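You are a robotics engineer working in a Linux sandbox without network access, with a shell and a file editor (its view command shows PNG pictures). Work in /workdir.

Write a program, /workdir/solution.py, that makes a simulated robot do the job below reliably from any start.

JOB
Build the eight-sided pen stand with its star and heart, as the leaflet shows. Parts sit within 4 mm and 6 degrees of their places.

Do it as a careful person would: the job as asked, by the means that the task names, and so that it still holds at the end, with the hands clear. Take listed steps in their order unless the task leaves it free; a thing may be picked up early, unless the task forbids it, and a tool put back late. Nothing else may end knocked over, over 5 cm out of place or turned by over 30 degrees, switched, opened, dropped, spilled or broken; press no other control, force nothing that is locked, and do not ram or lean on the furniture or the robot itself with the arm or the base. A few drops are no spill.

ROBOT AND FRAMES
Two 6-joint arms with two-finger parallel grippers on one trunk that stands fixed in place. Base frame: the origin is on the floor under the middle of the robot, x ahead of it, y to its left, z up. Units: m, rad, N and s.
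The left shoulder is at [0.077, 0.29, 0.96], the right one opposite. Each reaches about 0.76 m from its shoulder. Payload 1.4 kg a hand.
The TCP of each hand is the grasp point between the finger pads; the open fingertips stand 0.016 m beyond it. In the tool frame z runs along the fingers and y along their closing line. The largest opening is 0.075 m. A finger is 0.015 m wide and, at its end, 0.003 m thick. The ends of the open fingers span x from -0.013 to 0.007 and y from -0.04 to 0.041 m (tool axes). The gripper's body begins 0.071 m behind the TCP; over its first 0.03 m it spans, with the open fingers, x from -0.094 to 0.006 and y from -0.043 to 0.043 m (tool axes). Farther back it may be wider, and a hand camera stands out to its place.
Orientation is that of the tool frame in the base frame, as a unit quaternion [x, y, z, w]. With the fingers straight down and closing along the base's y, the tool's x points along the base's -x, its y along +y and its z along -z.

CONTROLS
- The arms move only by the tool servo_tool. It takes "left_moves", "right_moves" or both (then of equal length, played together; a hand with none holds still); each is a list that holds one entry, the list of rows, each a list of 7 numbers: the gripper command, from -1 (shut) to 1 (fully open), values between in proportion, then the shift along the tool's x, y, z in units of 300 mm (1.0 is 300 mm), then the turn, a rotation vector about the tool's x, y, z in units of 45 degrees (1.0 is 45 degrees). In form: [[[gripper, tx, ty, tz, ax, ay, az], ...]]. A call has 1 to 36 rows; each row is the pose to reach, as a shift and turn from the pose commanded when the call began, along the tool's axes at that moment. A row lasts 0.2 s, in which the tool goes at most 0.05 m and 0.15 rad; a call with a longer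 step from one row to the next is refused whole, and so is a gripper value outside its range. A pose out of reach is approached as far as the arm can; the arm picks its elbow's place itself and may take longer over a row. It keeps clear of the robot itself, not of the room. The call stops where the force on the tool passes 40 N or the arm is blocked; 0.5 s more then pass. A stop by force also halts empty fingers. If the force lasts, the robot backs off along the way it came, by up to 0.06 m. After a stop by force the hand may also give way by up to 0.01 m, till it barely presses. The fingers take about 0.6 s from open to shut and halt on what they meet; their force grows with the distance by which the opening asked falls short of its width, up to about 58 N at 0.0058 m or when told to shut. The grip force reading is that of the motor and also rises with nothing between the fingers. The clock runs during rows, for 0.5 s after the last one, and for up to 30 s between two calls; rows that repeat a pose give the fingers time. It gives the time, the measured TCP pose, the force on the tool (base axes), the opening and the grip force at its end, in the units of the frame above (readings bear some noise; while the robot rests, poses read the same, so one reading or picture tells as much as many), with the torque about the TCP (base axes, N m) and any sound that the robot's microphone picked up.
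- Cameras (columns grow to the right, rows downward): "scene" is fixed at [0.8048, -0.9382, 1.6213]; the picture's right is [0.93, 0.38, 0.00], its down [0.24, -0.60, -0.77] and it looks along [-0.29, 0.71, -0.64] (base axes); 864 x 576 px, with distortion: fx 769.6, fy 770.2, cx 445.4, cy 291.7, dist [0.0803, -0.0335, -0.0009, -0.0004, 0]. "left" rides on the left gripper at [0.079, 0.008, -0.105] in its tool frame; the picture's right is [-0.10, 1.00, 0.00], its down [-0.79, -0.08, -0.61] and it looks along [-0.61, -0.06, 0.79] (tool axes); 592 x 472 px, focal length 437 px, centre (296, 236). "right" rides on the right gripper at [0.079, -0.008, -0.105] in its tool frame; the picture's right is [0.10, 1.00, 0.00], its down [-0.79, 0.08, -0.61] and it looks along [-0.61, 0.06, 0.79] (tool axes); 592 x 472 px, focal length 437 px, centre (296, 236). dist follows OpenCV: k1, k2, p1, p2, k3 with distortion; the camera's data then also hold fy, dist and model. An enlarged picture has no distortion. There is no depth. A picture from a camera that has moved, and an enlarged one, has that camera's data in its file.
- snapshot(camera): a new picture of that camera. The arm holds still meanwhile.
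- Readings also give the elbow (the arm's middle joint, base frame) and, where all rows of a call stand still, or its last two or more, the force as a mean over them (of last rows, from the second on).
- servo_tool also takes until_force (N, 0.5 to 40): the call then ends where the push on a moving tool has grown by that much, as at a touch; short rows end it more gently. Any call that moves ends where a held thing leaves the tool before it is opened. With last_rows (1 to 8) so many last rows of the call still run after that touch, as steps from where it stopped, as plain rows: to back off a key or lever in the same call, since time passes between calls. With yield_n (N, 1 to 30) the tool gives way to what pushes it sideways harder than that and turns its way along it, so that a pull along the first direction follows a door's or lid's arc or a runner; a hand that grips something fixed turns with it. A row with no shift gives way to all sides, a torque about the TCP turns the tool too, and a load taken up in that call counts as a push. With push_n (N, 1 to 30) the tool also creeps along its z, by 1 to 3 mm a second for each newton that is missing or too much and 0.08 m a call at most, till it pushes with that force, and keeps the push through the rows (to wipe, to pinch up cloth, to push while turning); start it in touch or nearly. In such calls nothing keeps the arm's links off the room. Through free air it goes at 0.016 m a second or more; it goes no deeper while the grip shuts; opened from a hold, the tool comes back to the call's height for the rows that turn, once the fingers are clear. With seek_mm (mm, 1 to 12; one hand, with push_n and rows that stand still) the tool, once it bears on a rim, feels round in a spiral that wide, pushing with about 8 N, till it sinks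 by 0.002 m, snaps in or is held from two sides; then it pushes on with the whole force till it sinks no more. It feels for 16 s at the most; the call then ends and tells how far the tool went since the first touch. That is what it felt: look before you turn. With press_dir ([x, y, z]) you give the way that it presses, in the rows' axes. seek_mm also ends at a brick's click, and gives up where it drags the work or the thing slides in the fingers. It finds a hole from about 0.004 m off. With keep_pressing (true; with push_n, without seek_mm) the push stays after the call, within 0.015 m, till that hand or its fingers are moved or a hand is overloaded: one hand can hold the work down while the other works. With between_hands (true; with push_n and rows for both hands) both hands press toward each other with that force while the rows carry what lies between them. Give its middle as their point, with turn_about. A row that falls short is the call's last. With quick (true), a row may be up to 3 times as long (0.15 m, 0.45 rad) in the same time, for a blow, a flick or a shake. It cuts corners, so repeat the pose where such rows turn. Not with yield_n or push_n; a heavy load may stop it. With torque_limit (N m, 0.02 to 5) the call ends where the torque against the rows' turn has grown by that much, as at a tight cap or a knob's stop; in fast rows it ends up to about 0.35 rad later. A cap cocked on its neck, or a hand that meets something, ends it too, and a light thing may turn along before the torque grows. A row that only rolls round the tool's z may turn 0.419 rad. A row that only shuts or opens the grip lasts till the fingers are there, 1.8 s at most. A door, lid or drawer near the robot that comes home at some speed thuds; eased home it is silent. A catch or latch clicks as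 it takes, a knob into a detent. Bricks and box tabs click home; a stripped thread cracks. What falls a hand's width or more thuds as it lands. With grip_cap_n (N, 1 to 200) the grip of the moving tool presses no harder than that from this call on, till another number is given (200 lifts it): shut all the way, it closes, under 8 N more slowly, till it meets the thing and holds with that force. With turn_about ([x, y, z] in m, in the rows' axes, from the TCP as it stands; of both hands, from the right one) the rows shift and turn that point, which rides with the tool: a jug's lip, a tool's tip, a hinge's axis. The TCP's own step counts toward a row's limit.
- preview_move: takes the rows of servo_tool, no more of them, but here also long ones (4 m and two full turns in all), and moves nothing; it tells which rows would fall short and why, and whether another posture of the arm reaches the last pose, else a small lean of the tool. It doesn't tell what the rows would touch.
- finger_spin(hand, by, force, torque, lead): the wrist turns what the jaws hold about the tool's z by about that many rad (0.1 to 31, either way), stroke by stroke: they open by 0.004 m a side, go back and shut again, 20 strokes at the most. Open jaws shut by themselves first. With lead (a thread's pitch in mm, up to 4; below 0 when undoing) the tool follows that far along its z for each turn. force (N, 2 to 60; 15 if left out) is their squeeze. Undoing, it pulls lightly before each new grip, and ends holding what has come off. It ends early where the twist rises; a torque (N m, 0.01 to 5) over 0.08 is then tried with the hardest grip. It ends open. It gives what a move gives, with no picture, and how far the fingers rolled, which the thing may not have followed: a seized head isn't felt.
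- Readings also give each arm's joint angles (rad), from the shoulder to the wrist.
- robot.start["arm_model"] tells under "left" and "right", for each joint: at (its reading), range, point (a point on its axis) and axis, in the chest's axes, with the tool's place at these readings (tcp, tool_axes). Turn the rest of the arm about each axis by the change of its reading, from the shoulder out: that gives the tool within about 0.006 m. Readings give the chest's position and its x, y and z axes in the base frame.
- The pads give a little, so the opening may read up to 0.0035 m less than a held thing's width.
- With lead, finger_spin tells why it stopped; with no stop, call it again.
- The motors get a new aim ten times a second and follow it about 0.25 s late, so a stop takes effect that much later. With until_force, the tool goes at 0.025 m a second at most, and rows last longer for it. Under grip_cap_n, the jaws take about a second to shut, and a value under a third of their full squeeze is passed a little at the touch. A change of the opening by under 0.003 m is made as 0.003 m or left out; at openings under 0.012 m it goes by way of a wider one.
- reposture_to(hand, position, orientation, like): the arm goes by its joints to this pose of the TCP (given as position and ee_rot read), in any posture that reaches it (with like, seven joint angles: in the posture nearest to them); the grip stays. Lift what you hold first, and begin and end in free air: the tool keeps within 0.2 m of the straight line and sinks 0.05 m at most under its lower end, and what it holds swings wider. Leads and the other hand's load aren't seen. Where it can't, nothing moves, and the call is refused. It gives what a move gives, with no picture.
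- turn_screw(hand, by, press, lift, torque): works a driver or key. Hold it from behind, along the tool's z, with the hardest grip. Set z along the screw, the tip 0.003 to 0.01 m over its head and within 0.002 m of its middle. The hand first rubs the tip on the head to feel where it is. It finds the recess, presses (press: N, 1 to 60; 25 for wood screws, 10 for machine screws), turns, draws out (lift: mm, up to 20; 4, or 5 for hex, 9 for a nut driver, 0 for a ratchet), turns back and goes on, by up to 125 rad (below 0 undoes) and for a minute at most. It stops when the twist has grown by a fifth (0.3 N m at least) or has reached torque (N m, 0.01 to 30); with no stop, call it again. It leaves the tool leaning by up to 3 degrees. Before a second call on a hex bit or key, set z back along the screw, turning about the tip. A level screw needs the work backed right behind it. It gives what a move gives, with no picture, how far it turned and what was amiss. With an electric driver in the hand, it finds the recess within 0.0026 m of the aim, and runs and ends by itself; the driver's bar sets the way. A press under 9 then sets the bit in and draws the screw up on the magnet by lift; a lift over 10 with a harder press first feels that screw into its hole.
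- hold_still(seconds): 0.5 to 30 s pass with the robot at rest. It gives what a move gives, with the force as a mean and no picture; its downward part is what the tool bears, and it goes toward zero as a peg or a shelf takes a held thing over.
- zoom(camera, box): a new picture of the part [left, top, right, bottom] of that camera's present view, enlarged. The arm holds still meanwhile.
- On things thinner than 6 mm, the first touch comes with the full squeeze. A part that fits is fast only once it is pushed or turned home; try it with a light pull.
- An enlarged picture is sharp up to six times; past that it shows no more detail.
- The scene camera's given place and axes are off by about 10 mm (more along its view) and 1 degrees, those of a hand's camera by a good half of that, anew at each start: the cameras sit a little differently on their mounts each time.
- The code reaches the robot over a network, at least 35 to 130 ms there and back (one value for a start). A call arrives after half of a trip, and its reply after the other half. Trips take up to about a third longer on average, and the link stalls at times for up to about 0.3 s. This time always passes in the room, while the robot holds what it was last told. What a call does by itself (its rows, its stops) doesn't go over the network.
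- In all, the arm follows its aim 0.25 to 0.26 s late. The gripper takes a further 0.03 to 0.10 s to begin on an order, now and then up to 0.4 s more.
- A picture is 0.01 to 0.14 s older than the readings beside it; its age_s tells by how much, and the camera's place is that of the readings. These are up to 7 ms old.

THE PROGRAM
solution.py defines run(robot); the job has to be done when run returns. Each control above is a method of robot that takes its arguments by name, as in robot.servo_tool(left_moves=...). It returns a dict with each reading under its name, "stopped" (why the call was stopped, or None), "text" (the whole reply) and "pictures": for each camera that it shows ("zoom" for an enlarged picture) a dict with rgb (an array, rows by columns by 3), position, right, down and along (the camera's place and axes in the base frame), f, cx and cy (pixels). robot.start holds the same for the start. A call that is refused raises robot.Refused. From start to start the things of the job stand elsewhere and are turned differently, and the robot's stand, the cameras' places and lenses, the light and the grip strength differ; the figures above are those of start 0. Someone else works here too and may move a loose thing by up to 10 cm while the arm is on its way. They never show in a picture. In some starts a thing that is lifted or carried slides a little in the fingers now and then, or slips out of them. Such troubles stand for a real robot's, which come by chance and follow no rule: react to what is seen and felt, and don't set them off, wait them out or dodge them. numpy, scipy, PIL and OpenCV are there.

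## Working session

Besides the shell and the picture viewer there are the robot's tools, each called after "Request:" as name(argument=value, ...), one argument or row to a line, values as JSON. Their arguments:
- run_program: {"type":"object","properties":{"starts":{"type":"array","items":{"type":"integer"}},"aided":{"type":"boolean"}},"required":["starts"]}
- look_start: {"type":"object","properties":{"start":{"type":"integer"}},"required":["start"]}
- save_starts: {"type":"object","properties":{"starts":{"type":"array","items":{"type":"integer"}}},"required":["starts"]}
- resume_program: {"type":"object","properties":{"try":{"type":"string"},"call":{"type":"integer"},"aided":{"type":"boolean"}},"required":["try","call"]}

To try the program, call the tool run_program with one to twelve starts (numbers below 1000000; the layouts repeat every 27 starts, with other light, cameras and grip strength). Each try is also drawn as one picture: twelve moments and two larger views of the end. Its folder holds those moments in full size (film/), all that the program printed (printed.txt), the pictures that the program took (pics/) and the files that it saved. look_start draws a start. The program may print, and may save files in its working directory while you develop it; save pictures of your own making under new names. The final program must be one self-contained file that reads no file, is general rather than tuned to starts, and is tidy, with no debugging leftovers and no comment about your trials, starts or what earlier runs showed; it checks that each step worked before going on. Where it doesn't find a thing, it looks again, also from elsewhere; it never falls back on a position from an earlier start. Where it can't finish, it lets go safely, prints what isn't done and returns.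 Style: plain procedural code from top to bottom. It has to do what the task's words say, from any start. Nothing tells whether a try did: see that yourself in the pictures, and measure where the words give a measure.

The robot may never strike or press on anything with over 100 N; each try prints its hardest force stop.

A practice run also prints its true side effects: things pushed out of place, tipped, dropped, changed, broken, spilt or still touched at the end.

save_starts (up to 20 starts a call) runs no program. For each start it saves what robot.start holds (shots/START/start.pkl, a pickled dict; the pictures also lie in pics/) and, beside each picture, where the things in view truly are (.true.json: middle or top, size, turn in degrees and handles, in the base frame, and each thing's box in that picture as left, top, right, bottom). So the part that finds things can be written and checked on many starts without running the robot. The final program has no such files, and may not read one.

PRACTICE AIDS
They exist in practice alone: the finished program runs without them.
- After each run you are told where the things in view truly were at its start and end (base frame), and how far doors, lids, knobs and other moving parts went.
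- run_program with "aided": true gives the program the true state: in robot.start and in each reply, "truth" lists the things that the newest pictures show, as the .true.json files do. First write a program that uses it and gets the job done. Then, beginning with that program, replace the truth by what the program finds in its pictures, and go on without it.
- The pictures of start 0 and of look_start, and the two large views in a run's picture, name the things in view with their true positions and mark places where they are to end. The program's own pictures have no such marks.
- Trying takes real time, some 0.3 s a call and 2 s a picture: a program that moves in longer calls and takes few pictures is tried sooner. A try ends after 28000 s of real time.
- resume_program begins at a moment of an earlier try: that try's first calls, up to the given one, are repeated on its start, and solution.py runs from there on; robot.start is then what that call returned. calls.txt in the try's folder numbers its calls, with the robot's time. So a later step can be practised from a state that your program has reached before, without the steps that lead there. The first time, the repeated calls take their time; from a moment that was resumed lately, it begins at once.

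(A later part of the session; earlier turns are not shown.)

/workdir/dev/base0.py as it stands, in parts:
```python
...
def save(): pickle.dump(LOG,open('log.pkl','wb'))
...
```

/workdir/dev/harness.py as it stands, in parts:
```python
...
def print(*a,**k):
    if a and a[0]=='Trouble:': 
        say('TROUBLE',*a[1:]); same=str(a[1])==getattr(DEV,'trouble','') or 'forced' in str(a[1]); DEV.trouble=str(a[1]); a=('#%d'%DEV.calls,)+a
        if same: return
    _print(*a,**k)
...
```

View /workdir/runs/080_start360/film.png

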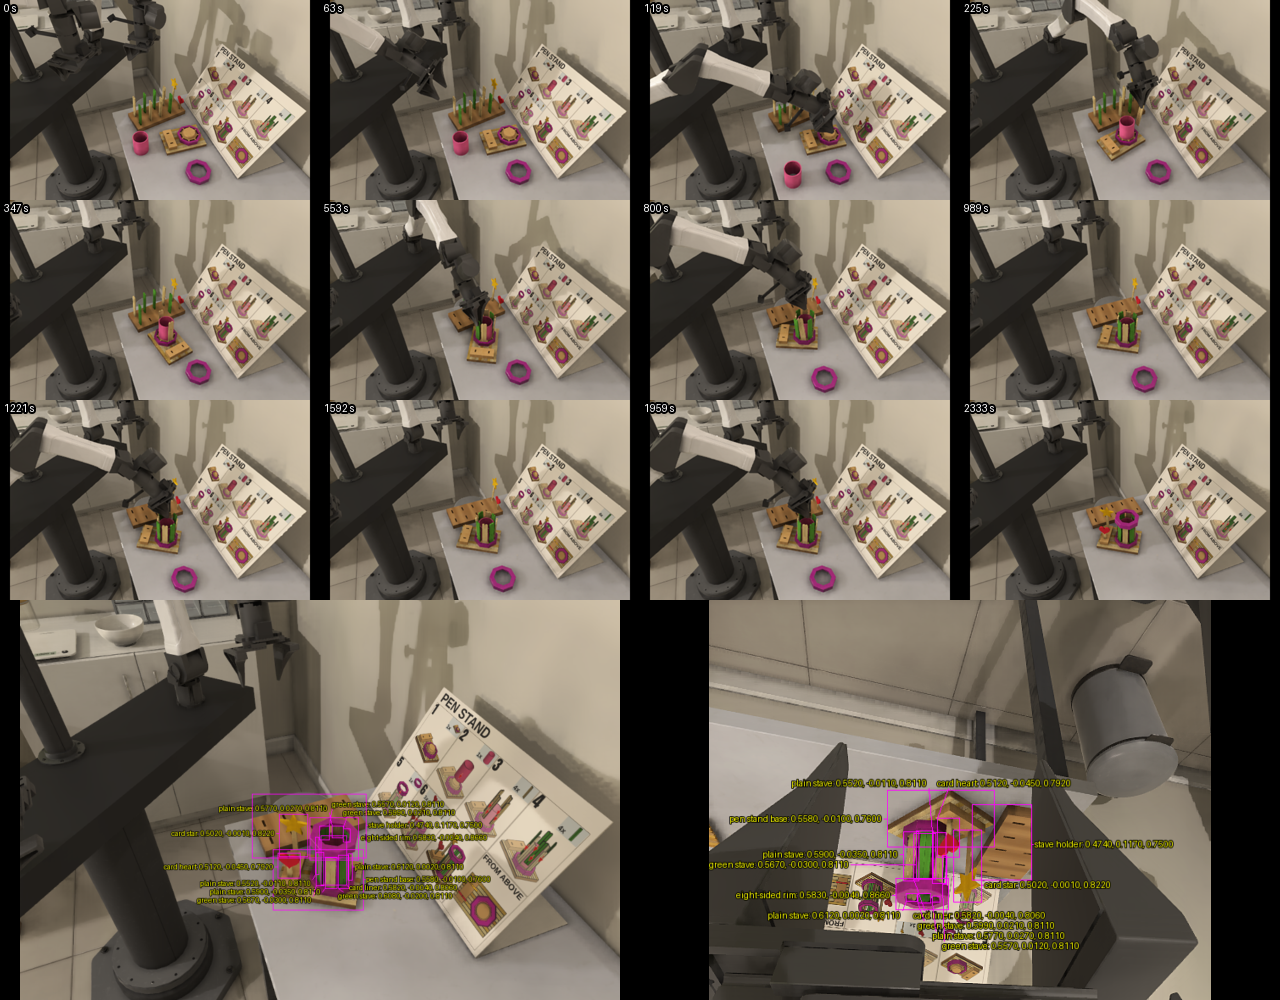

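```bash
cd /workdir && grep -n "def work_pose" -B30 -A90 solution.py; grep -n "bring_base\|work_pose" solution.py
```

```text
1285-        arm.hold = inv(tool(hand)) @ seen
1286-    elif needed:
1287-        raise Stuck(f"the {job.kinds[arm.load]} part is not where the {hand} hand should hold it")
1288-    return seen is not None
1289-
1290-
1291-def let_go(hand, width, place):
1292-    """Opens the fingers, rises, and notes the load's place."""
1293-    arm = job.arms[hand]
1294-    here = tool(hand)
1295-    job.poses[arm.load], arm.load = place, None
1296-    grip(hand, width)
1297-    step_through(hand, lifted(here, 0.02), raised(hand, here, 0.05, 0), pace=0.006)
1298-
1299-
1300-# ---------------------------------------------------------------- sliding and turning the base
1301-# The left hand sets staves whose faces lie along its arm, so the base is turned for each pair of pockets.
1302-# A turn of the base is told by the direction of its block, counted from the left arm's direction.
1303-
1304-PLATE = prism(box(-104, 52, -52, 52), 6, 6.1, 0)["points"][:-4:12]
1305-RADIUS = dict(liner=28 * MM, rim=43 * MM)
1306-# How far the fingers may lean at a part on the table, with the hand's camera still clear of it.
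1307-FLATTEST = dict(liner=66 * DEG, rim=56 * DEG)
1308-PLAIN_TURNS, GREEN_TURNS = [0, -90], [-45, -135]
1309-
1310-
1311-def plate_points(frames):
1312-    return np.vstack([carry(frame, PLATE) for frame in frames])
1313-
1314-
1315:def work_pose(block, across=None):
1316-    """The base's pose beside the holder for a turn of it."""
1317-    for along in np.arange(0.135, 0.2, 0.005):
1318-        ring = carry(job.poses["holder"], (along, job.across if across is None else across, 0))
1319-        frame = about(2, bearing("left", ring) + (block + 180) * DEG, ring)
1320-        if gaps_to(plate_points([frame]), things_of(["holder"])).min() > 0.01:
1321-            break
1322-    return frame
1323-
1324-
1325-def work_sweep(across=None):
1326-    return [work_pose(block, across) for block in range(0, -136, -15)]
1327-
1328-
1329-def choose_work_place():
1330-    """Picks the place along the holder at which the base has most room to turn."""
1331-    job.across = max(np.arange(-0.08, 0.05, 0.01), key=lambda across: min(
1332-        room_at(plate_points(work_sweep(across))).min(), 0.035) - 0.1 * abs(across + 0.03))
1333-    job.focus = work_pose(-90)[:3, 3]
1334-
1335-
1336-def loose_parts():
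1337-    return [name for name in standing() if name in RADIUS and name not in job.stands_in]
1338-
1339-
1340-def in_the_way(name, path):
1341-    centre = job.poses[name][None, :3, 3] + 6 * MM * UP
1342-    gaps = np.linalg.norm(plate_points(path) - centre, axis=1).reshape(len(path), -1).min(1) - RADIUS[name]
1343-    return gaps.min() < min(0.012, gaps[0] - 2 * MM)
1344-
1345-
1346-def base_routes(goal):
1347-    """Ways for the base to slide to a goal, turning either way round about some place."""
1348-    start = job.poses["base"]
1349-    swing = wrap(yaw_of(goal) - yaw_of(start))
1350-    first, last = start[:3, 3], goal[:3, 3]
1351-    grid = [carry(job.poses["holder"], (x, y, 0)) for x in np.arange(0.14, 0.33, 0.03) for y in np.arange(-0.11, 0.08, 0.03)]
1352-    for via in [(first + last) / 2, first, last] + grid:
1353-        for angle in (swing, swing - np.copysign(2 * np.pi, swing)):
1354-            for share in (0.5, 0):
1355-                stops = np.array([(*first, 0), (*via, share * angle), (*via, (1 - share) * angle), (*last, angle)])
1356-                lengths = np.r_[0, np.cumsum(np.linalg.norm(np.diff(stops, axis=0) * (1, 1, 1, 0.1), axis=1) + 1e-6)]
1357-                marks = np.linspace(0, lengths[-1], int(lengths[-1] / 0.008) + 3)
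1358-                rows = np.array([np.interp(marks, lengths, column) for column in stops.T]).T
1359-                yield lengths[-1], [about(2, yaw_of(start) + row[3], row[:3]) for row in rows]
1360-
1361-
1362-def plan_slide(goal):
1363-    """The base's poses on the shortest way that is clear of the holder and the table's limits, and of loose parts if it can."""
1364-    def cost(route):
1365-        length, path = route
1366-        points = plate_points(path)
1367-        gaps = np.minimum(room_at(points) - 5 * MM, gaps_to(points, things_of(["holder"]))).reshape(len(path), -1).min(1)
1368-        farthest = max(np.hypot(*(frame[:3, 3] - shoulder("right"))[:2]) for frame in path[1:])
1369-        return (length + 60 * max(min(0.008, gaps[0]) - gaps.min(), 0) + 20 * max(farthest - 0.69, 0)
1370-                + 0.3 * sum(in_the_way(name, path) for name in loose_parts()))
1371-    return min(base_routes(goal), key=cost)[1]
1372-
1373-
1374-def set_aside(name, path):
1375-    """Puts a loose part on a free spot, away from these poses of the base and from the hand that slides it."""
1376-    arm = job.arms["right"]
1377-
1378-    def way_onto(spot, swing=0):
1379-        goal = tool_for("right", facing("right", name, arm.hold, spot) @ turn(z=swing * DEG))
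1380-        lean = max(tilt_of(goal) - FLATTEST[name], 0)
1381-        return lifted(spot @ turn(*lean * goal[:3, 1]) @ inv(spot) @ goal, RADIUS[name] * np.sin(lean))
1382-
1383-    def ways_onto(spot):
1384-        goals = [way_onto(spot, swing) for swing in (0, 45, -45, 90, -90, 110, -110)]
1385-        return [goal for goal in goals if is_free("right", goal, name)]
1386-
1387-    def suits(spot):
1388-        return ways_onto(spot) if arm.load else choose_grasp("right", name, spot) is not None
1389-
1390-    spots = np.array([(x, y, TABLE) for x in np.arange(0.2, 0.8, 0.015) for y in np.arange(-0.55, 0.3, 0.015)])
1391-    obstacles = [("base", frame) for frame in path[::2]] + things_of(standing(name))
1392-    distance = np.linalg.norm((spots - shoulder("right"))[:, :2], axis=1)
1393-    margins = [room_at(spots) - RADIUS[name], gaps_to(spots + 6 * MM * UP, obstacles) - RADIUS[name] - 0.01,
1394-               0.69 - distance, distance - 0.42, carry(inv(job.poses["holder"]), spots)[:, 0]]
1395-    if name == "liner":
1396-        wrists = [frame[:3, 3] - 0.11 * turn(z=bearing("right", frame[:3, 3]))[:3, 0] for frame in path]
1397-        margins.append(cKDTree(wrists).query(spots)[0] - 0.07)
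1398-    margin = np.min(margins, 0)
1399-    way = np.linalg.norm(spots - job.poses[name][:3, 3], axis=1)
1400-    camera_to_stand = np.linalg.norm(spots - 0.14 * unit((spots - shoulder("right")) * (1, 1, 0)) - job.focus, axis=1)
1401-    merit = (np.minimum(margin, 0.025) - 0.04 * way - 0.1 * np.maximum(distance - 0.62, 0)
1402-             - 0.5 * np.maximum(0.1 - camera_to_stand, 0))
1403-    choices = [pose(spots[k]) for k in np.argsort(-merit) if margin[k] > 0][::3]
1404-    spot = next(filter(suits, choices), None)
1405-    if spot is None:
1315:def work_pose(block, across=None):
1326:    return [work_pose(block, across) for block in range(0, -136, -15)]
1333:    job.focus = work_pose(-90)[:3, 3]
1493:def bring_base(block):
1499:        goal = work_pose(block)
1897:    job.turns = sorted(PLAIN_TURNS, key=lambda block: gap_between(job.poses["base"], work_pose(block))[1]) + GREEN_TURNS
1898:    bring_base(job.turns[0])
1907:    bring_base(job.turns[block])
1925:    bring_base(block)
```

```bash
cd /workdir && python3 - <<'EOF'
from PIL import Image
import glob
fs=sorted(glob.glob('runs/080_start360/film/*.png'))
ims=[Image.open(f) for f in fs]
print(ims[0].size)
W,H=ims[0].size
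box=(int(W*.35),int(H*.3),int(W*.75),int(H*1))
cr=[i.crop(box).resize((int((box[2]-box[0])*1.3),int((box[3]-box[1])*1.3))) for i in ims[4:]]
w,h=cr[0].size
m=Image.new('RGB',(w*4,h*2))
for k,c in enumerate(cr): m.paste(c,((k%4)*w,(k//4)*h))
m.save('tmp/m.png'); print(m.size)
EOF
sed -n '/^def run/,$p' solution.py
```

```text
(640, 400)
(1328, 728)
def run(robot):
    begin(robot)
    not_done = []
    for task, step, arguments in STEPS:
        if not_done or not attempt(step, arguments):
            not_done.append(task)
    if not attempt(finish, ()):
        not_done.append("draw the hands clear")
    print("Not done: " + "; ".join(not_done) if not_done else "The pen stand is built.")
```

View /workdir/tmp/m.png

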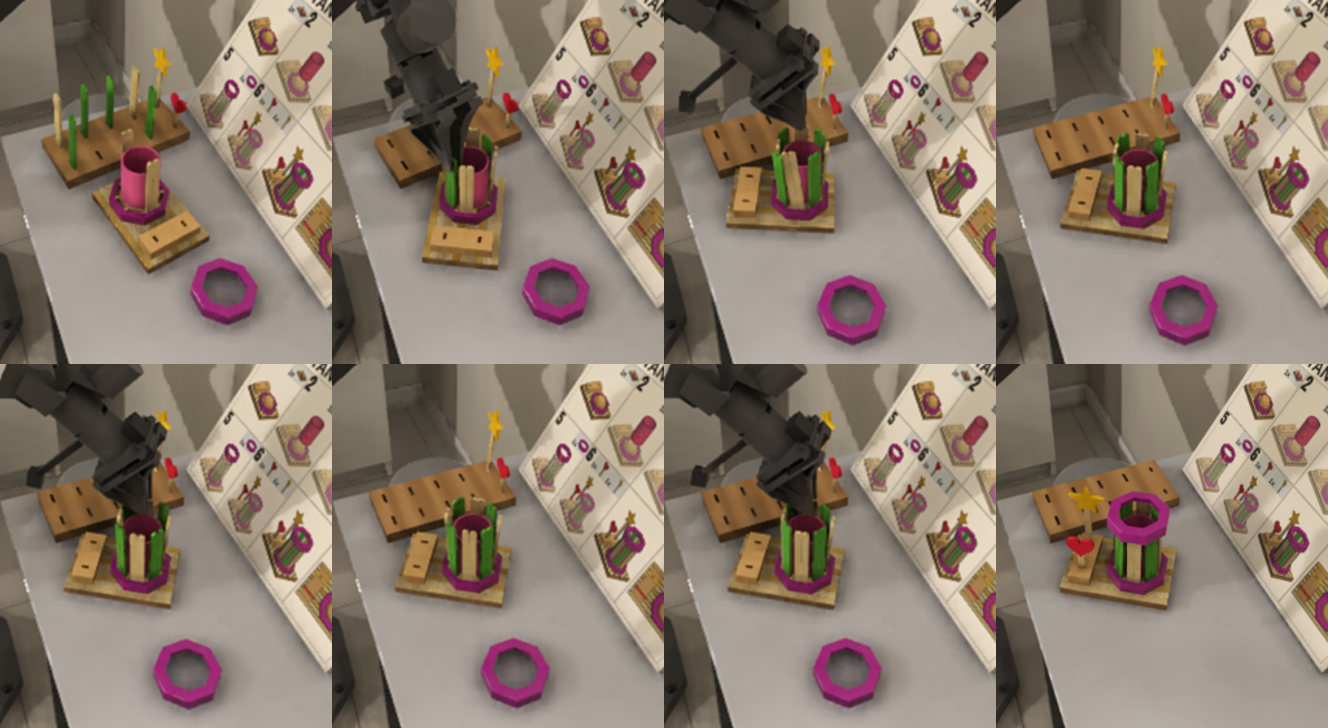

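```bash
cd /workdir && sed -n 1870,2005p solution.py; grep -n "^def locate" -B45 -A60 solution.py
```

```text
    step_through("left", at(-3, 22, 20, 1))
    measure_load("left", 8 * MM)
    for side in SIDE_STEPS:
        step_through("left", at(-3, side + 7, 13, 1), pace=0.005)
        for _ in range(3):
            nudge("left", at(-3, side, 8, 1))
            measure_load("left", 3 * MM, needed=False)
            if abs(foot()[0] + 3) < 2.5 and abs(foot()[1] - side) < 0.8:
                break
        nudge("left", at(-2.5, side, -3, 1))
        for push in (1.5, 4.5, 7.5):
            if foot()[0] < 0.5 and foot()[2] > -3:
                step_through("left", at(push, side, -5, 0.9), pace=0.001)
        if foot()[2] > -3:
            step_through("left", at(1, side, -8, 0.6), pace=0.002)
        if foot()[2] < -2.5:
            step_through("left", at(0, 0, -10, 0.2), at(0, 0, -17, 0))
            if foot()[2] < -6.5 and seat_load("left", lifted(mouth, -SEAT_DEPTH), release * MM):
                return
            step_through("left", lifted(tool("left"), (2 - foot()[2]) * MM))
        step_through("left", at(-3, side, 10, 1), pace=0.004)
    raise Stuck(f"the {job.kinds[job.arms['left'].load]} part does not go into its hole")


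def place_base():
    """Brings the base beside the holder, at the nearer of the two turns for the plain staves."""
    locate("base")
    job.turns = sorted(PLAIN_TURNS, key=lambda block: gap_between(job.poses["base"], work_pose(block))[1]) + GREEN_TURNS
    bring_base(job.turns[0])


def fit_ring(name, block, height, free):
    """Puts the liner or the rim on.

    It goes by way of a better place on the table if it can't be taken well where it is, or is still held after a mishap.
    """
    park("left")
    bring_base(job.turns[block])
    seat = job.poses["base"] @ shift(z=height)
    grasp = None
    if not job.arms["right"].load:
        locate(name)
        grasp = choose_grasp("right", name, seat)
    if grasp is None or tilt_of(grasp) > FLATTEST[name]:
        set_aside(name, [job.poses["base"]])
    pick("right", [name], seat)
    lower_onto(shift(z=height), free)
    park("right")


def fit_stave(number):
    """Turns the base so that the next pocket suits the left hand, and sets a stave of that pocket's colour in it."""
    block, outward = job.turns[number // 2], (1, -1)[number % 2]
    kind = "plain" if block in PLAIN_TURNS else "green"
    mouth = pocket(90 * outward - block - 180)
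    bring_base(block)
    names = [name for name in STAVES if job.kinds[name] == kind and name not in job.fitted]
    fetch(names, job.poses["base"] @ lifted(mouth, -SEAT_DEPTH))
    insert(mouth, outward)


def fit_ornament(name):
    locate("base")
    fetch([name], job.poses["base"] @ lifted(SLOTS[name], -SEAT_DEPTH))
    insert(SLOTS[name], -1)


def check_star():
    """Sets the star anew if it was pushed crooked while the heart went in."""
    if "star" in job.fitted:
        park("left")
        locate("base")
        if slouch("star", job.poses["star"])[1] < 3.9 * MM:
            return
        job.fitted.remove("star")
    fit_ornament("star")


STEPS = [("find the parts", survey, ()),
         ("bring the base into reach", place_base, ()),
         ("put on the liner", fit_ring, ("liner", 0, MOUTH, 12)),
         *[(f"set stave {number + 1}", fit_stave, (number,)) for number in range(8)],
         ("put on the rim", fit_ring, ("rim", -1, RIM_SEAT, 11)),
         ("set the star", fit_ornament, ("star",)),
         ("set the heart", fit_ornament, ("heart",)),
         ("make sure that the star still stands straight", check_star, ())]


def regroup():
    """After a mishap: draws the hands back, and lays down a stick that is held by its edges."""
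    for hand, arm in job.arms.items():
        if arm.load and opening(hand) < 0.4 * GRIPS[job.kinds[arm.load]][1] * MM:
            arm.load = None
        if not arm.load and arm.grip == -1:
            grip(hand, min(opening(hand) + 0.02, FULL_OPENING))
    for hand, arm in sorted(job.arms.items(), key=lambda entry: entry[1].load is not None):
        here = tool(hand)
        if here[2, 3] < 0.95:
            step_through(hand, raised(hand, here, 0.025, 0), raised(hand, here, 0.05, 0), pace=0.006)
        park(hand)
    for hand, arm in job.arms.items():
        if arm.load and arm.load not in RADIUS and opening(hand) > 7 * MM:
            lay_down(hand)


def finish():
    """Leaves both hands empty and clear."""
    regroup()
    for hand, arm in job.arms.items():
        if arm.load in RADIUS:
            set_aside(arm.load, [job.poses["base"]])
        elif arm.load:
            lay_down(hand)


def attempt(step, arguments):
    """Does a step, and again after a mishap. Gives whether it is done."""
    for number in range(8):
        try:
            if number:
                regroup()
            step(*arguments)
            return True
        except (Stuck, job.robot.Refused, ValueError) as trouble:
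            print("Trouble:", trouble)
    return False


def run(robot):
    begin(robot)
    not_done = []
    for task, step, arguments in STEPS:
        if not_done or not attempt(step, arguments):
            not_done.append(task)
    if not attempt(finish, ()):
        not_done.append("draw the hands clear")
937-        displace(names, motion @ step)
938-    return there
939-
940-
941-def hand_sees(hand, name):
942-    """Whether a hand's camera shows a thing at its last known place."""
943-    names = group_of(name)
944-    view = look(hand, points_of(things_of(names)), 0.02)
945-    share = aim_camera(view, things_of(names), things_of(standing(*names)), 8 * MM)
946-    seen = camera_pose(hand) @ inv(view["camera"]) @ job.poses[name]
947-    return share > 0.6 and gap_between(seen, job.poses[name])[0] < 8 * MM
948-
949-
950-def is_in_place(name):
951-    """Whether a thing is still where it was. If the robot hides it from the scene camera, the hands' cameras tell."""
952-    before, things = job.poses[name], things_of(group_of(name))
953-    if refit(name, 0.02):
954-        return gap_between(before, job.poses[name])[0] <= 5 * MM
955-    return is_hidden(look("scene", points_of(things), 0.03), things) and any(hand_sees(hand, name) for hand in job.arms)
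956-
957-
958-def outlooks():
959-    """Gives each camera as it stands, then the left one from above the work, if that hand is free."""
960-    yield from job.lenses
961-    target = job.focus + (0.06, 0.03, 0)
962-    goals = [view_pose("left", target, bearing("left", target), tilt * DEG, 0.35) for tilt in range(0, 41, 5)]
963-    goals = [goal for goal in goals if in_reach("left", [goal]) and clearances("left", [goal], FULL_OPENING)[0] > 0.045]
964-    if goals and not job.arms["left"].load:
965-        travel("left", goals[0])
966-        yield "left"
967-
968-
969-def find(name, spread=LEVEL):
970-    """Searches for a thing, and what stands in it, from one outlook after another. Gives whether it is found."""
971-    names, kind = group_of(name), job.kinds[name]
972-    before = {member: job.poses[member] for member in names}
973-    for camera in outlooks():
974-        for guess in search(look(camera), things_of(names), things_of(standing(*names)), KEY_COLOUR[kind], PERIOD[kind])[:3]:
975-            displace(names, guess)
976-            if refit(name, 0.015 if camera == "scene" else 0.04, spread):
977-                return True
978-            job.poses.update(before)
979-    return False
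980-
981-
982:def locate(name):
983-    """Makes sure of where a thing on the table is. If it doesn't show there, the hands first get out of the view."""
984-    if refit(name, 0.02):
985-        return
986-    for hand in job.arms:
987-        park(hand)
988-    if not refit(name, 0.02) and not find(name):
989-        raise Stuck(f"the {name} is not to be seen")
990-
991-
992-# ---------------------------------------------------------------- the free part of the table
993-
994-CELL = 4 * MM
995-MAP_CORNER, MAP_SIZE = np.array([0.0, -0.7]), (275, 300)
996-
997-
998-def map_table(view, things):
999-    """For each cell of the table's level, how far it lies from all that is neither bare table nor one of the things."""
1000-    cells = MAP_CORNER + CELL * np.moveaxis(np.indices(MAP_SIZE), 0, -1)
1001-    pixels = project(view, np.dstack([cells, np.full(MAP_SIZE, TABLE)])).astype(np.float32)
1002-    shade = cv2.GaussianBlur(np.log(view["rgb"] + 0.05), (0, 0), 1.0)
1003-    change = np.sqrt(sum(cv2.Sobel(shade, -1, *way, scale=1 / 8) ** 2 for way in ((1, 0), (0, 1)))).max(2)
1004-    border = cv2.dilate(((change > 0.02) | (view["classes"] != OTHER)).astype(np.uint8), np.ones((3, 3)))
1005-    plain = (cv2.remap(border, pixels[..., 0], pixels[..., 1], cv2.INTER_NEAREST) == 0) & within(view, pixels)
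1006-    plain = cv2.morphologyEx(plain.astype(np.uint8), cv2.MORPH_OPEN, np.ones((3, 3)))
1007-    _, patches = cv2.connectedComponents(plain, connectivity=4)
1008-    covered = (trace(view, pixels.reshape(-1, 2), things)[2] >= 0).reshape(MAP_SIZE).astype(np.uint8)
1009-    spanned = np.zeros(MAP_SIZE, np.uint8)
1010-    cv2.fillConvexPoly(spanned, cv2.convexHull(((hull_points(things)[:, :2] - MAP_CORNER) / CELL).astype(np.int32)[:, ::-1].copy()), 1)
1011-    bare = np.isin(patches, patches[(spanned > 0) & (patches > 0)])
1012-    free = cv2.morphologyEx((bare | (covered > 0) | (spanned > 0)).astype(np.uint8), cv2.MORPH_CLOSE, np.ones((7, 7)))
1013-    return cv2.distanceTransform(free, cv2.DIST_L2, 5) * CELL
1014-
1015-
1016-def room_at(points):
1017-    cells = np.clip(np.rint((np.asarray(points)[..., :2] - MAP_CORNER) / CELL).astype(int), 0, np.array(MAP_SIZE) - 1)
1018-    return job.room[cells[..., 0], cells[..., 1]]
1019-
1020-
1021-def clear_of_leaflet(points):
1022-    """Whether the points keep off the leaflet, which leans back from where the free table ends beyond the holder."""
1023-    x, y, z = carry(inv(job.poses["holder"]), points).T
1024-    feet = np.c_[np.maximum(x, 0), y - 0.35 * z, 0 * z]
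1025-    return not ((feet[:, 1] > 0.115) & (room_at(carry(job.poses["holder"], feet)) == 0)).any()
1026-
1027-
1028-def is_free(hand, frame, name):
1029-    """Whether the open hand can come down to this pose without touching anything but the thing named."""
1030-    return (in_reach(hand, [frame, lifted(frame, 0.03)]) and clear_of_leaflet(carry(frame, hand_points(hand, FULL_OPENING)))
1031-            and clearances(hand, [lifted(frame, 0.006), lifted(frame, 0.03)], FULL_OPENING, [name]).min() > 4 * MM)
1032-
1033-
1034-# ---------------------------------------------------------------- getting ready
1035-
1036-STAVES = [f"stave {k}" for k in range(8)]
1037-
1038-
1039-def begin(robot):
1040-    """Sets up what is known of the job: as yet only the cameras and the arms."""
1041-    job.robot, job.reading = robot, robot.start
1042-    job.arms, job.lenses, job.poses, job.kinds, job.stands_in, job.holds = {}, {}, {}, {}, {}, {}
```

```bash
cd /workdir && head -c 1200 runs/080_start360/calls.txt; echo; awk 'NR>=395 && NR<=560' runs/080_start360/calls.txt | cut -c1-150; cat dev/build.py; cat dev/pics.py
```

```text
1 3.7 s servo_tool
2 6.9 s servo_tool
3 7.0 s zoom
4 21.7 s zoom
5 21.9 s zoom
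6 22.1 s zoom
7 22.3 s zoom
8 22.5 s zoom
9 25.9 s zoom
10 26.1 s zoom
11 26.4 s zoom
12 26.5 s zoom
13 29.0 s servo_tool
14 29.1 s zoom
15 32.3 s servo_tool
16 32.4 s zoom
17 34.6 s servo_tool
18 34.6 s zoom
19 38.1 s servo_tool
20 38.1 s zoom
21 40.5 s servo_tool
22 40.6 s zoom
23 44.2 s servo_tool
24 44.3 s zoom
25 46.9 s servo_tool
26 51.7 s servo_tool
27 51.8 s zoom
28 55.3 s servo_tool
29 55.3 s zoom
30 57.6 s servo_tool
31 57.7 s zoom
32 62.8 s servo_tool
33 62.8 s zoom
34 66.8 s servo_tool
35 66.8 s zoom
36 72.1 s servo_tool
37 72.1 s zoom
38 72.3 s zoom
39 72.4 s zoom
40 72.6 s zoom
41 72.7 s zoom
42 73.4 s zoom
43 75.0 s servo_tool
44 79.6 s servo_tool
45 85.0 s servo_tool
46 89.7 s servo_tool
47 89.8 s zoom
48 91.8 s servo_tool
49 95.3 s servo_tool
50 97.5 s servo_tool
51 99.3 s servo_tool
52 102.9 s servo_tool
53 104.4 s servo_tool
54 107.0 s servo_tool
55 110.8 s servo_tool
56 110.8 s zoom
57 110.9 s zoom
58 111.1 s zoom
59 111.2 s zoom
60 113.1 s servo_tool
61 118.9 s servo_tool
62 123.9 s servo_tool
63 128.6 s servo_tool
64 128.7 s zoom
65 130.7 s servo_tool
66 132.3 s servo_tool
67 135.8 
395 679.5 s servo_tool
396 682.1 s servo_tool
397 682.1 s zoom
398 682.3 s zoom
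399 682.5 s zoom
400 682.6 s zoom
401 684.3 s servo_tool
402 686.7 s servo_tool
403 691.6 s servo_tool
404 691.7 s zoom
405 693.7 s servo_tool
406 695.3 s servo_tool
407 697.5 s servo_tool
408 702.2 s servo_tool
409 703.6 s servo_tool
410 703.7 s zoom
411 703.9 s zoom
412 704.0 s zoom
413 704.2 s zoom
414 705.8 s servo_tool
415 707.2 s servo_tool
416 707.3 s zoom
417 707.4 s zoom
418 708.7 s servo_tool
419 708.8 s zoom
420 708.9 s zoom
421 710.2 s servo_tool
422 710.2 s zoom
423 710.4 s zoom
424 712.7 s servo_tool
425 714.1 s servo_tool
426 715.8 s servo_tool
427 719.0 s servo_tool
428 719.0 s zoom
429 719.2 s zoom
430 720.9 s servo_tool
431 723.4 s servo_tool
432 723.5 s zoom
433 723.7 s zoom
434 727.8 s servo_tool
435 729.5 s servo_tool
436 729.6 s zoom
437 729.8 s zoom
438 730.3 s zoom
439 732.1 s servo_tool
440 737.3 s servo_tool
441 742.3 s servo_tool
442 747.1 s servo_tool
443 747.1 s zoom
444 749.0 s servo_tool
445 750.7 s servo_tool
446 753.1 s servo_tool
447 755.2 s servo_tool
448 759.1 s servo_tool
449 759.1 s zoom
450 761.6 s servo_tool
451 766.8 s servo_tool
452 766.9 s zoom
453 772.5 s servo_tool
454 776.1 s servo_tool
455 777.6 s servo_tool
456 780.6 s servo_tool
457 785.6 s servo_tool
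458 787.3 s servo_tool
459 787.4 s zoom
460 787.5 s zoom
461 787.7 s zoom
462 789.9 s servo_tool
463 795.3 s servo_tool
464 800.3 s servo_tool
465 800.3 s zoom
466 802.4 s servo_tool
467 804.0 s servo_tool
468 806.1 s servo_tool
469 806.2 s zoom
470 808.3 s servo_tool
471 809.8 s servo_tool
472 812.4 s servo_tool
473 817.8 s servo_tool
474 819.5 s servo_tool
475 819.6 s zoom
476 819.8 s zoom
477 821.8 s servo_tool
478 827.2 s servo_tool
479 832.1 s servo_tool
480 832.2 s zoom
481 834.3 s servo_tool
482 835.9 s servo_tool
483 837.6 s servo_tool
484 837.7 s zoom
485 839.9 s servo_tool
486 841.4 s servo_tool
487 844.0 s servo_tool
488 849.4 s servo_tool
489 851.1 s servo_tool
490 851.2 s zoom
491 851.4 s zoom
492 853.6 s servo_tool
493 859.0 s servo_tool
494 864.0 s servo_tool
495 864.0 s zoom
496 866.1 s servo_tool
497 867.7 s servo_tool
498 869.5 s servo_tool
499 869.5 s zoom
500 871.4 s servo_tool
501 873.8 s servo_tool
502 876.4 s servo_tool
503 881.7 s servo_tool
504 883.5 s servo_tool
505 883.5 s zoom
506 883.7 s zoom
507 886.0 s servo_tool
508 891.4 s servo_tool
509 896.3 s servo_tool
510 901.1 s servo_tool
511 901.1 s zoom
512 903.2 s servo_tool
513 904.8 s servo_tool
514 906.5 s servo_tool
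515 906.6 s zoom
516 908.5 s servo_tool
517 910.7 s servo_tool
518 913.3 s servo_tool
519 918.7 s servo_tool
520 920.4 s servo_tool
521 920.5 s zoom
522 920.6 s zoom
523 922.9 s servo_tool
524 928.3 s servo_tool
525 933.3 s servo_tool
526 933.4 s zoom
527 935.5 s servo_tool
528 937.0 s servo_tool
529 938.8 s servo_tool
530 938.8 s zoom
531 940.7 s servo_tool
532 942.7 s servo_tool
533 945.3 s servo_tool
534 950.8 s servo_tool
535 952.6 s servo_tool
536 952.6 s zoom
537 952.9 s zoom
538 954.9 s servo_tool
539 960.3 s servo_tool
540 965.3 s servo_tool
541 970.2 s servo_tool
542 970.2 s zoom
543 972.3 s servo_tool
544 973.9 s servo_tool
545 975.6 s servo_tool
546 975.7 s zoom
547 977.6 s servo_tool
548 979.6 s servo_tool
549 982.1 s servo_tool
550 987.6 s servo_tool
551 989.4 s servo_tool
552 989.4 s zoom
553 989.6 s zoom
554 991.9 s servo_tool
555 997.4 s servo_tool
556 1002.3 s servo_tool
557 1007.1 s servo_tool
558 1007.1 s zoom
559 1009.3 s servo_tool
560 1010.8 s servo_tool
# build.py [dev [FROM_CHECKPOINT|-] [UPTO] [extra files]]
import sys,glob
parts=[open(f).read() for f in sorted(glob.glob('/workdir/src/[a-y]_*.py'))]
a=sys.argv[1:]
if a:
    src=None
    if len(a)>1 and a[1]!='-':
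        run,step=a[1].split(':'); src=glob.glob("/workdir/runs/%s*/ck_*_s%s.pkl"%(run,step))[0]; print(src)
    parts+=['\nFROM=%r\nUPTO=%s\n'%(src,a[2] if len(a)>2 else 99),open('/workdir/dev/harness.py').read()]+[open(f).read() for f in a[3:]]
open('/workdir/solution.py','w').write(''.join(parts))
compile(''.join(parts),'solution.py','exec')
# pics.py RUNDIR cols scale call|lo-hi ...   montage of the zoom pictures at these calls
import sys,glob,cv2
sys.path.insert(0,'/workdir/dev'); from mont import montage
def zooms(d):
    calls=[int(l.split()[0]) for l in open(d+'/calls.txt') if l.strip().endswith('zoom')]
    pics=sorted(glob.glob(d+'/pics/*_zoom.png'),key=lambda f:int(f.split('/')[-1].split('_')[0]))
    return dict(zip(calls[len(calls)-len(pics):],pics))
if __name__=='__main__':
    d=sys.argv[1] if '/' in sys.argv[1] else 'runs/'+sys.argv[1]; Z=zooms(d); want=[]
    for a in sys.argv[4:]:
        lo,hi=(map(int,a.split('-')) if '-' in a else (int(a),int(a))); want+=[c for c in Z if lo<=c<=hi]
    montage([cv2.imread(Z[c]) for c in want],int(sys.argv[2]),float(sys.argv[3]),labels=[str(c) for c in want])
```

```bash
cd /workdir && python3 dev/pics.py 080_start360 5 0.4 443-525; cat dev/harness.py; grep -n "^def pinch" -B3 -A50 solution.py
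```

```text
# ======== dev harness
import pickle, time, sys, traceback
np.set_printoptions(precision=1,suppress=True,linewidth=200)
DEV=SimpleNamespace(calls=0,n=0,t0=time.time(),truth=[],views=[],out=open('log.txt','w'),pics=False,last_truth='')
def say(*a):
    print('#%d'%DEV.calls,*a,file=DEV.out,flush=True)
def shout(*a): say(*a); print('#%d'%DEV.calls,*a)
_call=call
def call(control,**a):
    r=_call(control,**a); DEV.calls+=1; DEV.last=r
    if r.get('truth'):
        t=r['truth']; t=t.get('things',t) if isinstance(t,dict) else t
        DEV.truth=t
    if r.get('stopped'): shout('STOP',r['stopped'][:150])
    elif 'out of reach' in r.get('text',''): shout('OUT OF REACH')
    for line in r.get('text','').split('\n'):
        if 'sound' in line or 'hear' in line.split(':')[0]: say('SOUND',line[:150])
    return r
def pstr(F): return '(%.1f %.1f %.1f | %.1f %.1f %.1f)'%(*(F[:3,3]*1000),*(rotvec(F)/DEG))
def overlay(view,things,others=[],reach=2):
    im=np.clip(view['rgb'][...,::-1]*170,0,255).astype(np.uint8)
    if not things: return im
    o=outline_of(view,things,others)
    if len(o[0])==0: return im
    f,w=find_edges(view,o,reach)
    for u,ww in zip(project(view,o[0]),w):
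        cv2.circle(im,tuple((u*16).astype(int)),14,(0,255,0) if ww>0.1 else (255,0,0),-1,cv2.LINE_AA,4)
    return im
def show(tag,view,things=[],others=[]):
    DEV.n+=1; cv2.imwrite('v%04d_%d_%s.jpg'%(DEV.calls,DEV.n,tag),overlay(view,things,others))
def checkpoint(tag):
    d={k:v for k,v in vars(job).items() if k not in('robot','reading')}
    pickle.dump(d,open('ck_%d_%s.pkl'%(DEV.calls,tag),'wb'))
def restore(robot,path):
    vars(job).update(pickle.load(open(path,'rb'))); job.robot=robot; job.reading=robot.start; vars(job).setdefault('holds',{}); vars(job).setdefault('misses',[])
    DEV.calls=int(path.split('ck_')[-1].split('_')[0])
    if 'left_position' not in job.reading: call('hold_still',seconds=0.5)
def force(hand): return np.array(job.reading[hand+'_ft_force'])
def around(name,before=None,after=None):
    f=globals()[name]
    def g(*a,**k):
        b=before(*a,**k) if before else None
        try: r=f(*a,**k)
        except Stuck:
            if after: after('STUCK',b,*a,**k)
            raise
        if after: after(r,b,*a,**k)
        return r
    globals()[name]=g
_look=look
def look(*a,**k):
    v=_look(*a,**k); v['n']=DEV.calls; v['name']=a[0]; DEV.views=DEV.views[-3:]+[v]; return v
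_fit=fit
def fit(*a,**k):
    r=_fit(*a,**k); DEV.shares=getattr(DEV,'shares',[])[-3:]+[r[1]]; return r
_best_fit=best_fit; DEV.dump=[]
NAMES=dict(plain='plain stave',green='green stave',star='card star',heart='card heart',liner='card liner',rim='eight-sided rim')
def true_error(kind,F):
    base=[t for t in DEV.truth if t['name']=='pen stand base']; same=[t for t in DEV.truth if t['name']==NAMES[kind]]
    if not base or not same: return None
    B=pose(base[0]['centre'])@turn(z=base[0]['yaw']*DEG)@shift(0.026,0,-base[0]['size'][2]/2)
    mid=carry(F,(0,0,np.ptp(points_of([(kind,np.eye(4))],1)[:,2])/2))
    return min((carry(job.poses['base']@inv(B),t['centre']) for t in same),key=lambda p:np.linalg.norm(p-mid)),mid
def best_fit(*a,**k):
    keep=DEV.shares[-2:]; first=_fit(a[0],a[1],a[2],reaches_for(2.5*a[3]),a[4],a[5]); r=_best_fit(*a,**k); DEV.shares=keep+[r[1]]
    kind,F=a[1][0]; e=true_error(kind,r[0]@F); DEV.err=(F[:3,:3].T@(e[1]-e[0])/MM) if e else None
    DEV.dump.append(dict(n=DEV.calls,step=DEV.step,views=[(v['n'],v['name'],v['camera'].copy()) for v in a[0]],args=a[1:],true=e and e[0],result=r))
    if r[1]!=first[1]: say('    restart %.2f -> %.2f'%(first[1],r[1]),pstr(inv(first[0]@F)@r[0]@F))
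    return r
def _ml(r,b,hand,doubt,**k):
    r={True:'',False:'HIDDEN'}.get(r,r)
    a=job.arms[hand]; T=tool(hand)
    say('  measure',r or '',np.array(DEV.shares[-3:])*100,'change',pstr(inv(T@b[0])@load_pose(hand)),'err',DEV.err,'at',pstr(inv(target(hand,getattr(DEV,'seat',np.eye(4))))@load_pose(hand)))
    if DEV.pics or r:
        for v in DEV.views[-2:]: show('m',v,[(job.kinds[a.load],load_pose(hand))]+things_of(['base']),things_of(standing('base')))
around('measure_load',lambda hand,doubt,**k:(job.arms[hand].hold.copy(),job.poses['base'].copy()),_ml)
def _me(r,b,hand,name,frame,doubt,*a):
    if name==job.arms[hand].load and job.arms[hand].grip==-1: return
    say('  confirm',name,np.array(DEV.shares[-3:])*100,pstr(inv(frame)@r) if isinstance(r,np.ndarray) else r,'err',DEV.err)
    if not isinstance(r,np.ndarray) or DEV.shares[-1]<0.5:
        for v in DEV.views[-2:]: show('c',v,[(job.kinds[name],r if isinstance(r,np.ndarray) else frame)],things_of(standing(name)))
around('measure',None,_me)
def _rf(r,b,name,*a):
    say('  refit',name,r,'%.2f'%DEV.shares[-1],pstr(inv(b)@job.poses[name]))
    if not r or DEV.shares[-1]<0.6: show('refit',DEV.views[-1],things_of(group_of(name)),things_of(standing(*group_of(name))))
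around('refit',lambda name,*a:job.poses[name].copy(),_rf)
around('find',None,lambda r,b,name,*a:say('  find',name,r))
around('pinch',None,lambda r,b,hand,name,grasp,*a:say('  pinch',name,r or '','tilt %.0f off %.0f'%(np.arccos(-grasp[2,2])/DEG,wrap(heading_of(grasp)-bearing(hand,grasp[:3,3]))/DEG),'width',opening(hand),pstr(inv(grasp)@tool(hand))))
around('insert',lambda m,o:setattr(DEV,'seat',m))
around('lower_onto',lambda m,o:setattr(DEV,'seat',m))
around('offset_from',None,lambda r,b,hand,seat:say('    offset',r,'F',force(hand)))
around('set_aside',lambda n,p:say('ASIDE',n))
around('slide_base',lambda c,p:say('SLIDE',c[0],len(p)),lambda r,b,c,p:say('  slid',pstr(inv(p[-1])@job.poses['base'])))
around('sight',None,lambda r,b,*a:say('  sight',r,'%.2f'%DEV.shares[-1]))
around('stave_outside',None,lambda r,b,*a:say('  outside',r))
def _ff(r,b,name):
    F=job.poses[name]; same=[t for t in DEV.truth if t['name']==NAMES[job.kinds[name]]]; mid=carry(F,(0,0,middle_of(job.kinds[name])))
    t=min(same,key=lambda t:np.linalg.norm(t['centre']-mid)) if same else None
    say('  fallen',name,r,mid*1000,F[:3,2]*100,'up %.2f'%F[2,1],t and (t['centre'],t['yaw'],t['tilt']))
    if r:
        for v in DEV.views[-3:]: show('f',v,things_of([name]),things_of(standing(name)))
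around('find_fallen',None,_ff)
around('take_by_edges',None,lambda r,b,hand,name,grasp,hold,wide:say('  edges',hand,r or '','tilt %.0f'%(np.arccos(-grasp[2,2])/DEG),'width',opening(hand),pstr(inv(hold))))
around('lay_down',None,lambda r,b,hand:say('  laid',hand,r or ''))
around('pass_over',None,lambda r,b,name,R,L:say('  passed',r or '',opening('left'),joints_for('right',R),joints_for('left',L)))
around('regroup',lambda:say('REGROUP'))
_print=print
def print(*a,**k):
    if a and a[0]=='Trouble:': 
        say('TROUBLE',*a[1:]); same=str(a[1])==getattr(DEV,'trouble','') or 'forced' in str(a[1]); DEV.trouble=str(a[1]); a=('#%d'%DEV.calls,)+a
        if same: return
    _print(*a,**k)
DEV.log=[]
def _sd(r,b,hand,c,**o):
    a=job.arms[hand]; DEV.log.append(dict(n=DEV.calls,hand=hand,by=[f.name for f in traceback.extract_stack()][-7:-2],aim=a.aim.copy(),sag=a.sag.copy(),sent=a.sent.copy(),q=joints(hand),q0=b,path=np.array(c),F=force(hand),load=a.load))
around('send',lambda hand,c,**o:joints(hand),_sd)
def tell_truth():
    T=DEV.truth
    base=[t for t in T if t['name']=='pen stand base']
    if not base: return
    B=pose(base[0]['centre'])@turn(z=base[0]['yaw']*DEG)@shift(0.026,0,-base[0]['size'][2]/2)
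    out=[]
    for t in T:
        p=carry(inv(B),t['centre'])*1000
        if t is not base[0] and np.hypot(*p[:2])<90: out.append('%s r%.0f a%.0f z%.0f t%d'%(t['name'].split()[0][:2]+t['name'].split()[-1][:2],np.hypot(*p[:2]),np.arctan2(p[1],p[0])/DEG,(t['foot_top_z'][0]-TABLE)*1000,t['tilt']))
    DEV.last_truth=', '.join(out); say('TRUTH',DEV.last_truth)
def verdict():
    if not DEV.truth: return ''
    bad=[]; items=[x for x in DEV.last_truth.split(", ") if x]
    for it in items:
        n,r,a,z,t=it.split(); r,a,z,t=(float(x[1:]) for x in (r,a,z,t)); p=r*np.array([np.cos(a*DEG),np.sin(a*DEG)])
        want,zz={'cali':((0,0),30),'eiri':((0,0),117),'cast':((-78,24),14),'cahe':((-78,-24),14)}.get(n,(None,14))
        if want is None: b=round((a-45*(n=='grst'))/90)*90+45*(n=='grst'); want=31.5*np.array([np.cos(b*DEG),np.sin(b*DEG)])
        if np.linalg.norm(p-want)>2.5 or abs(z-zz)>1 or t>2: bad.append(it)
    return '%d parts; off: %s'%(len(items),bad)
def run(robot):
    first=0
    if FROM: restore(robot,FROM); first=int(FROM.split('_')[-1][1:-4])
    else: begin(robot)
    for number in range(first,min(UPTO,len(STEPS))):
        aim,step,arguments=STEPS[number]
        DEV.step=number; checkpoint('s%d'%number); say('=====',number,aim,'%.0fs'%(time.time()-DEV.t0))
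        try:
            if not attempt(step,arguments): shout('GAVE UP',aim); break
        except Exception: shout('CRASH',traceback.format_exc()[-300:]); break
        if DEV.truth: tell_truth()
    else: checkpoint('s%d'%(number+1))
    attempt(finish,()); look('scene',points_of(things_of(group_of('base'))),0.03) if 'base' in job.poses else 0; tell_truth()
    shout('FINAL',verdict())
    pickle.dump(DEV.dump,open('dump.pkl','wb')); pickle.dump(DEV.log,open('log.pkl','wb')); shout('end %.0fs'%(time.time()-DEV.t0))
1199-    return sum(np.hypot(*np.divide(gap_between(grasp, missed), (0.02, 15 * DEG))) < 1 for missed in job.misses)
1200-
1201-
1202:def pinch(hand, name, grasp, wide, width, force):
1203-    """Comes down on a grasp with the fingers so wide, and shuts them; they have to stop at about this width."""
1204-    support = job.stands_in.get(name, name)
1205-    job.misses.append(grasp)
1206-    grip(hand, wide)
1207-    travel(hand, raised(hand, grasp, 0.045, 0.03 if name == "liner" else 0.0))
1208-    settle(hand, lifted(grasp, 0.026))
1209-    if not is_in_place(support):
1210-        raise Stuck(f"the {job.kinds[support]} is not where it was")
1211-    step_through(hand, grasp, pace=0.004)
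1212-    if gap_between(tool(hand), grasp)[0] > 3.5 * MM:
1213-        nudge(hand, grasp)
1214-    if abs(grip(hand, 0, force, 4 if force > 10 else 8) - width) > max(2 * MM, 0.2 * width):
1215-        raise Stuck(f"the {hand} hand missed the {job.kinds[name]} part")
1216-    job.misses.clear()
1217-
1218-
1219-def pick(hand, names, spot):
1220-    """Lifts one of these parts, held so that it can be put at the spot."""
1221-    arm = job.arms[hand]
1222-    if arm.load:
1223-        return
1224-    locate(job.stands_in.get(names[0], names[0]))
1225-    for name in names:
1226-        grasp = choose_grasp(hand, name, spot)
1227-        if grasp is not None:
1228-            break
1229-    else:
1230-        raise Stuck(f"the {hand} hand cannot reach the {job.kinds[names[0]]} part")
1231-    wide, width, force = GRIPS[job.kinds[name]]
1232-    job.holds[name] = inv(grasp) @ as_taken(name, grasp)
1233-    pinch(hand, name, grasp, wide * MM, width * MM, force)
1234-    off_centre = (inv(grasp) @ tool(hand))[1, 3]
1235-    arm.load, arm.hold = name, shift(y=off_centre) @ inv(tool(hand)) @ as_taken(name, grasp)
1236-    job.stands_in.pop(name, None)
1237-    step_through(hand, lifted(grasp, 0.02), raised(hand, grasp, 0.04, 0), pace=0.006)
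1238-
1239-
1240-def stand_views(cameras, points, doubt, others):
1241-    """Views of the base and these points, each matched to the base.
1242-
1243-    The scene camera tells if the base has moved. If it has not, yet a hand's view misses it, that arm's errors are learnt anew.
1244-    """
1245-    views = []
1246-    for camera in cameras:
1247-        base = things_of(["base"])
1248-        wanted = np.vstack([carry(job.poses["base"], np.c_[circle(0.055, 8), np.full(8, 0.02)]), points])
1249-        view = look(camera, wanted, doubt + 6 * MM)
1250-        if camera != "scene":
1251-            share = aim_camera(view, base, others, 8 * MM)
1252-            if share < 0.4 and views and sight(camera, look(camera), ["base", "holder"], 0.06):
```

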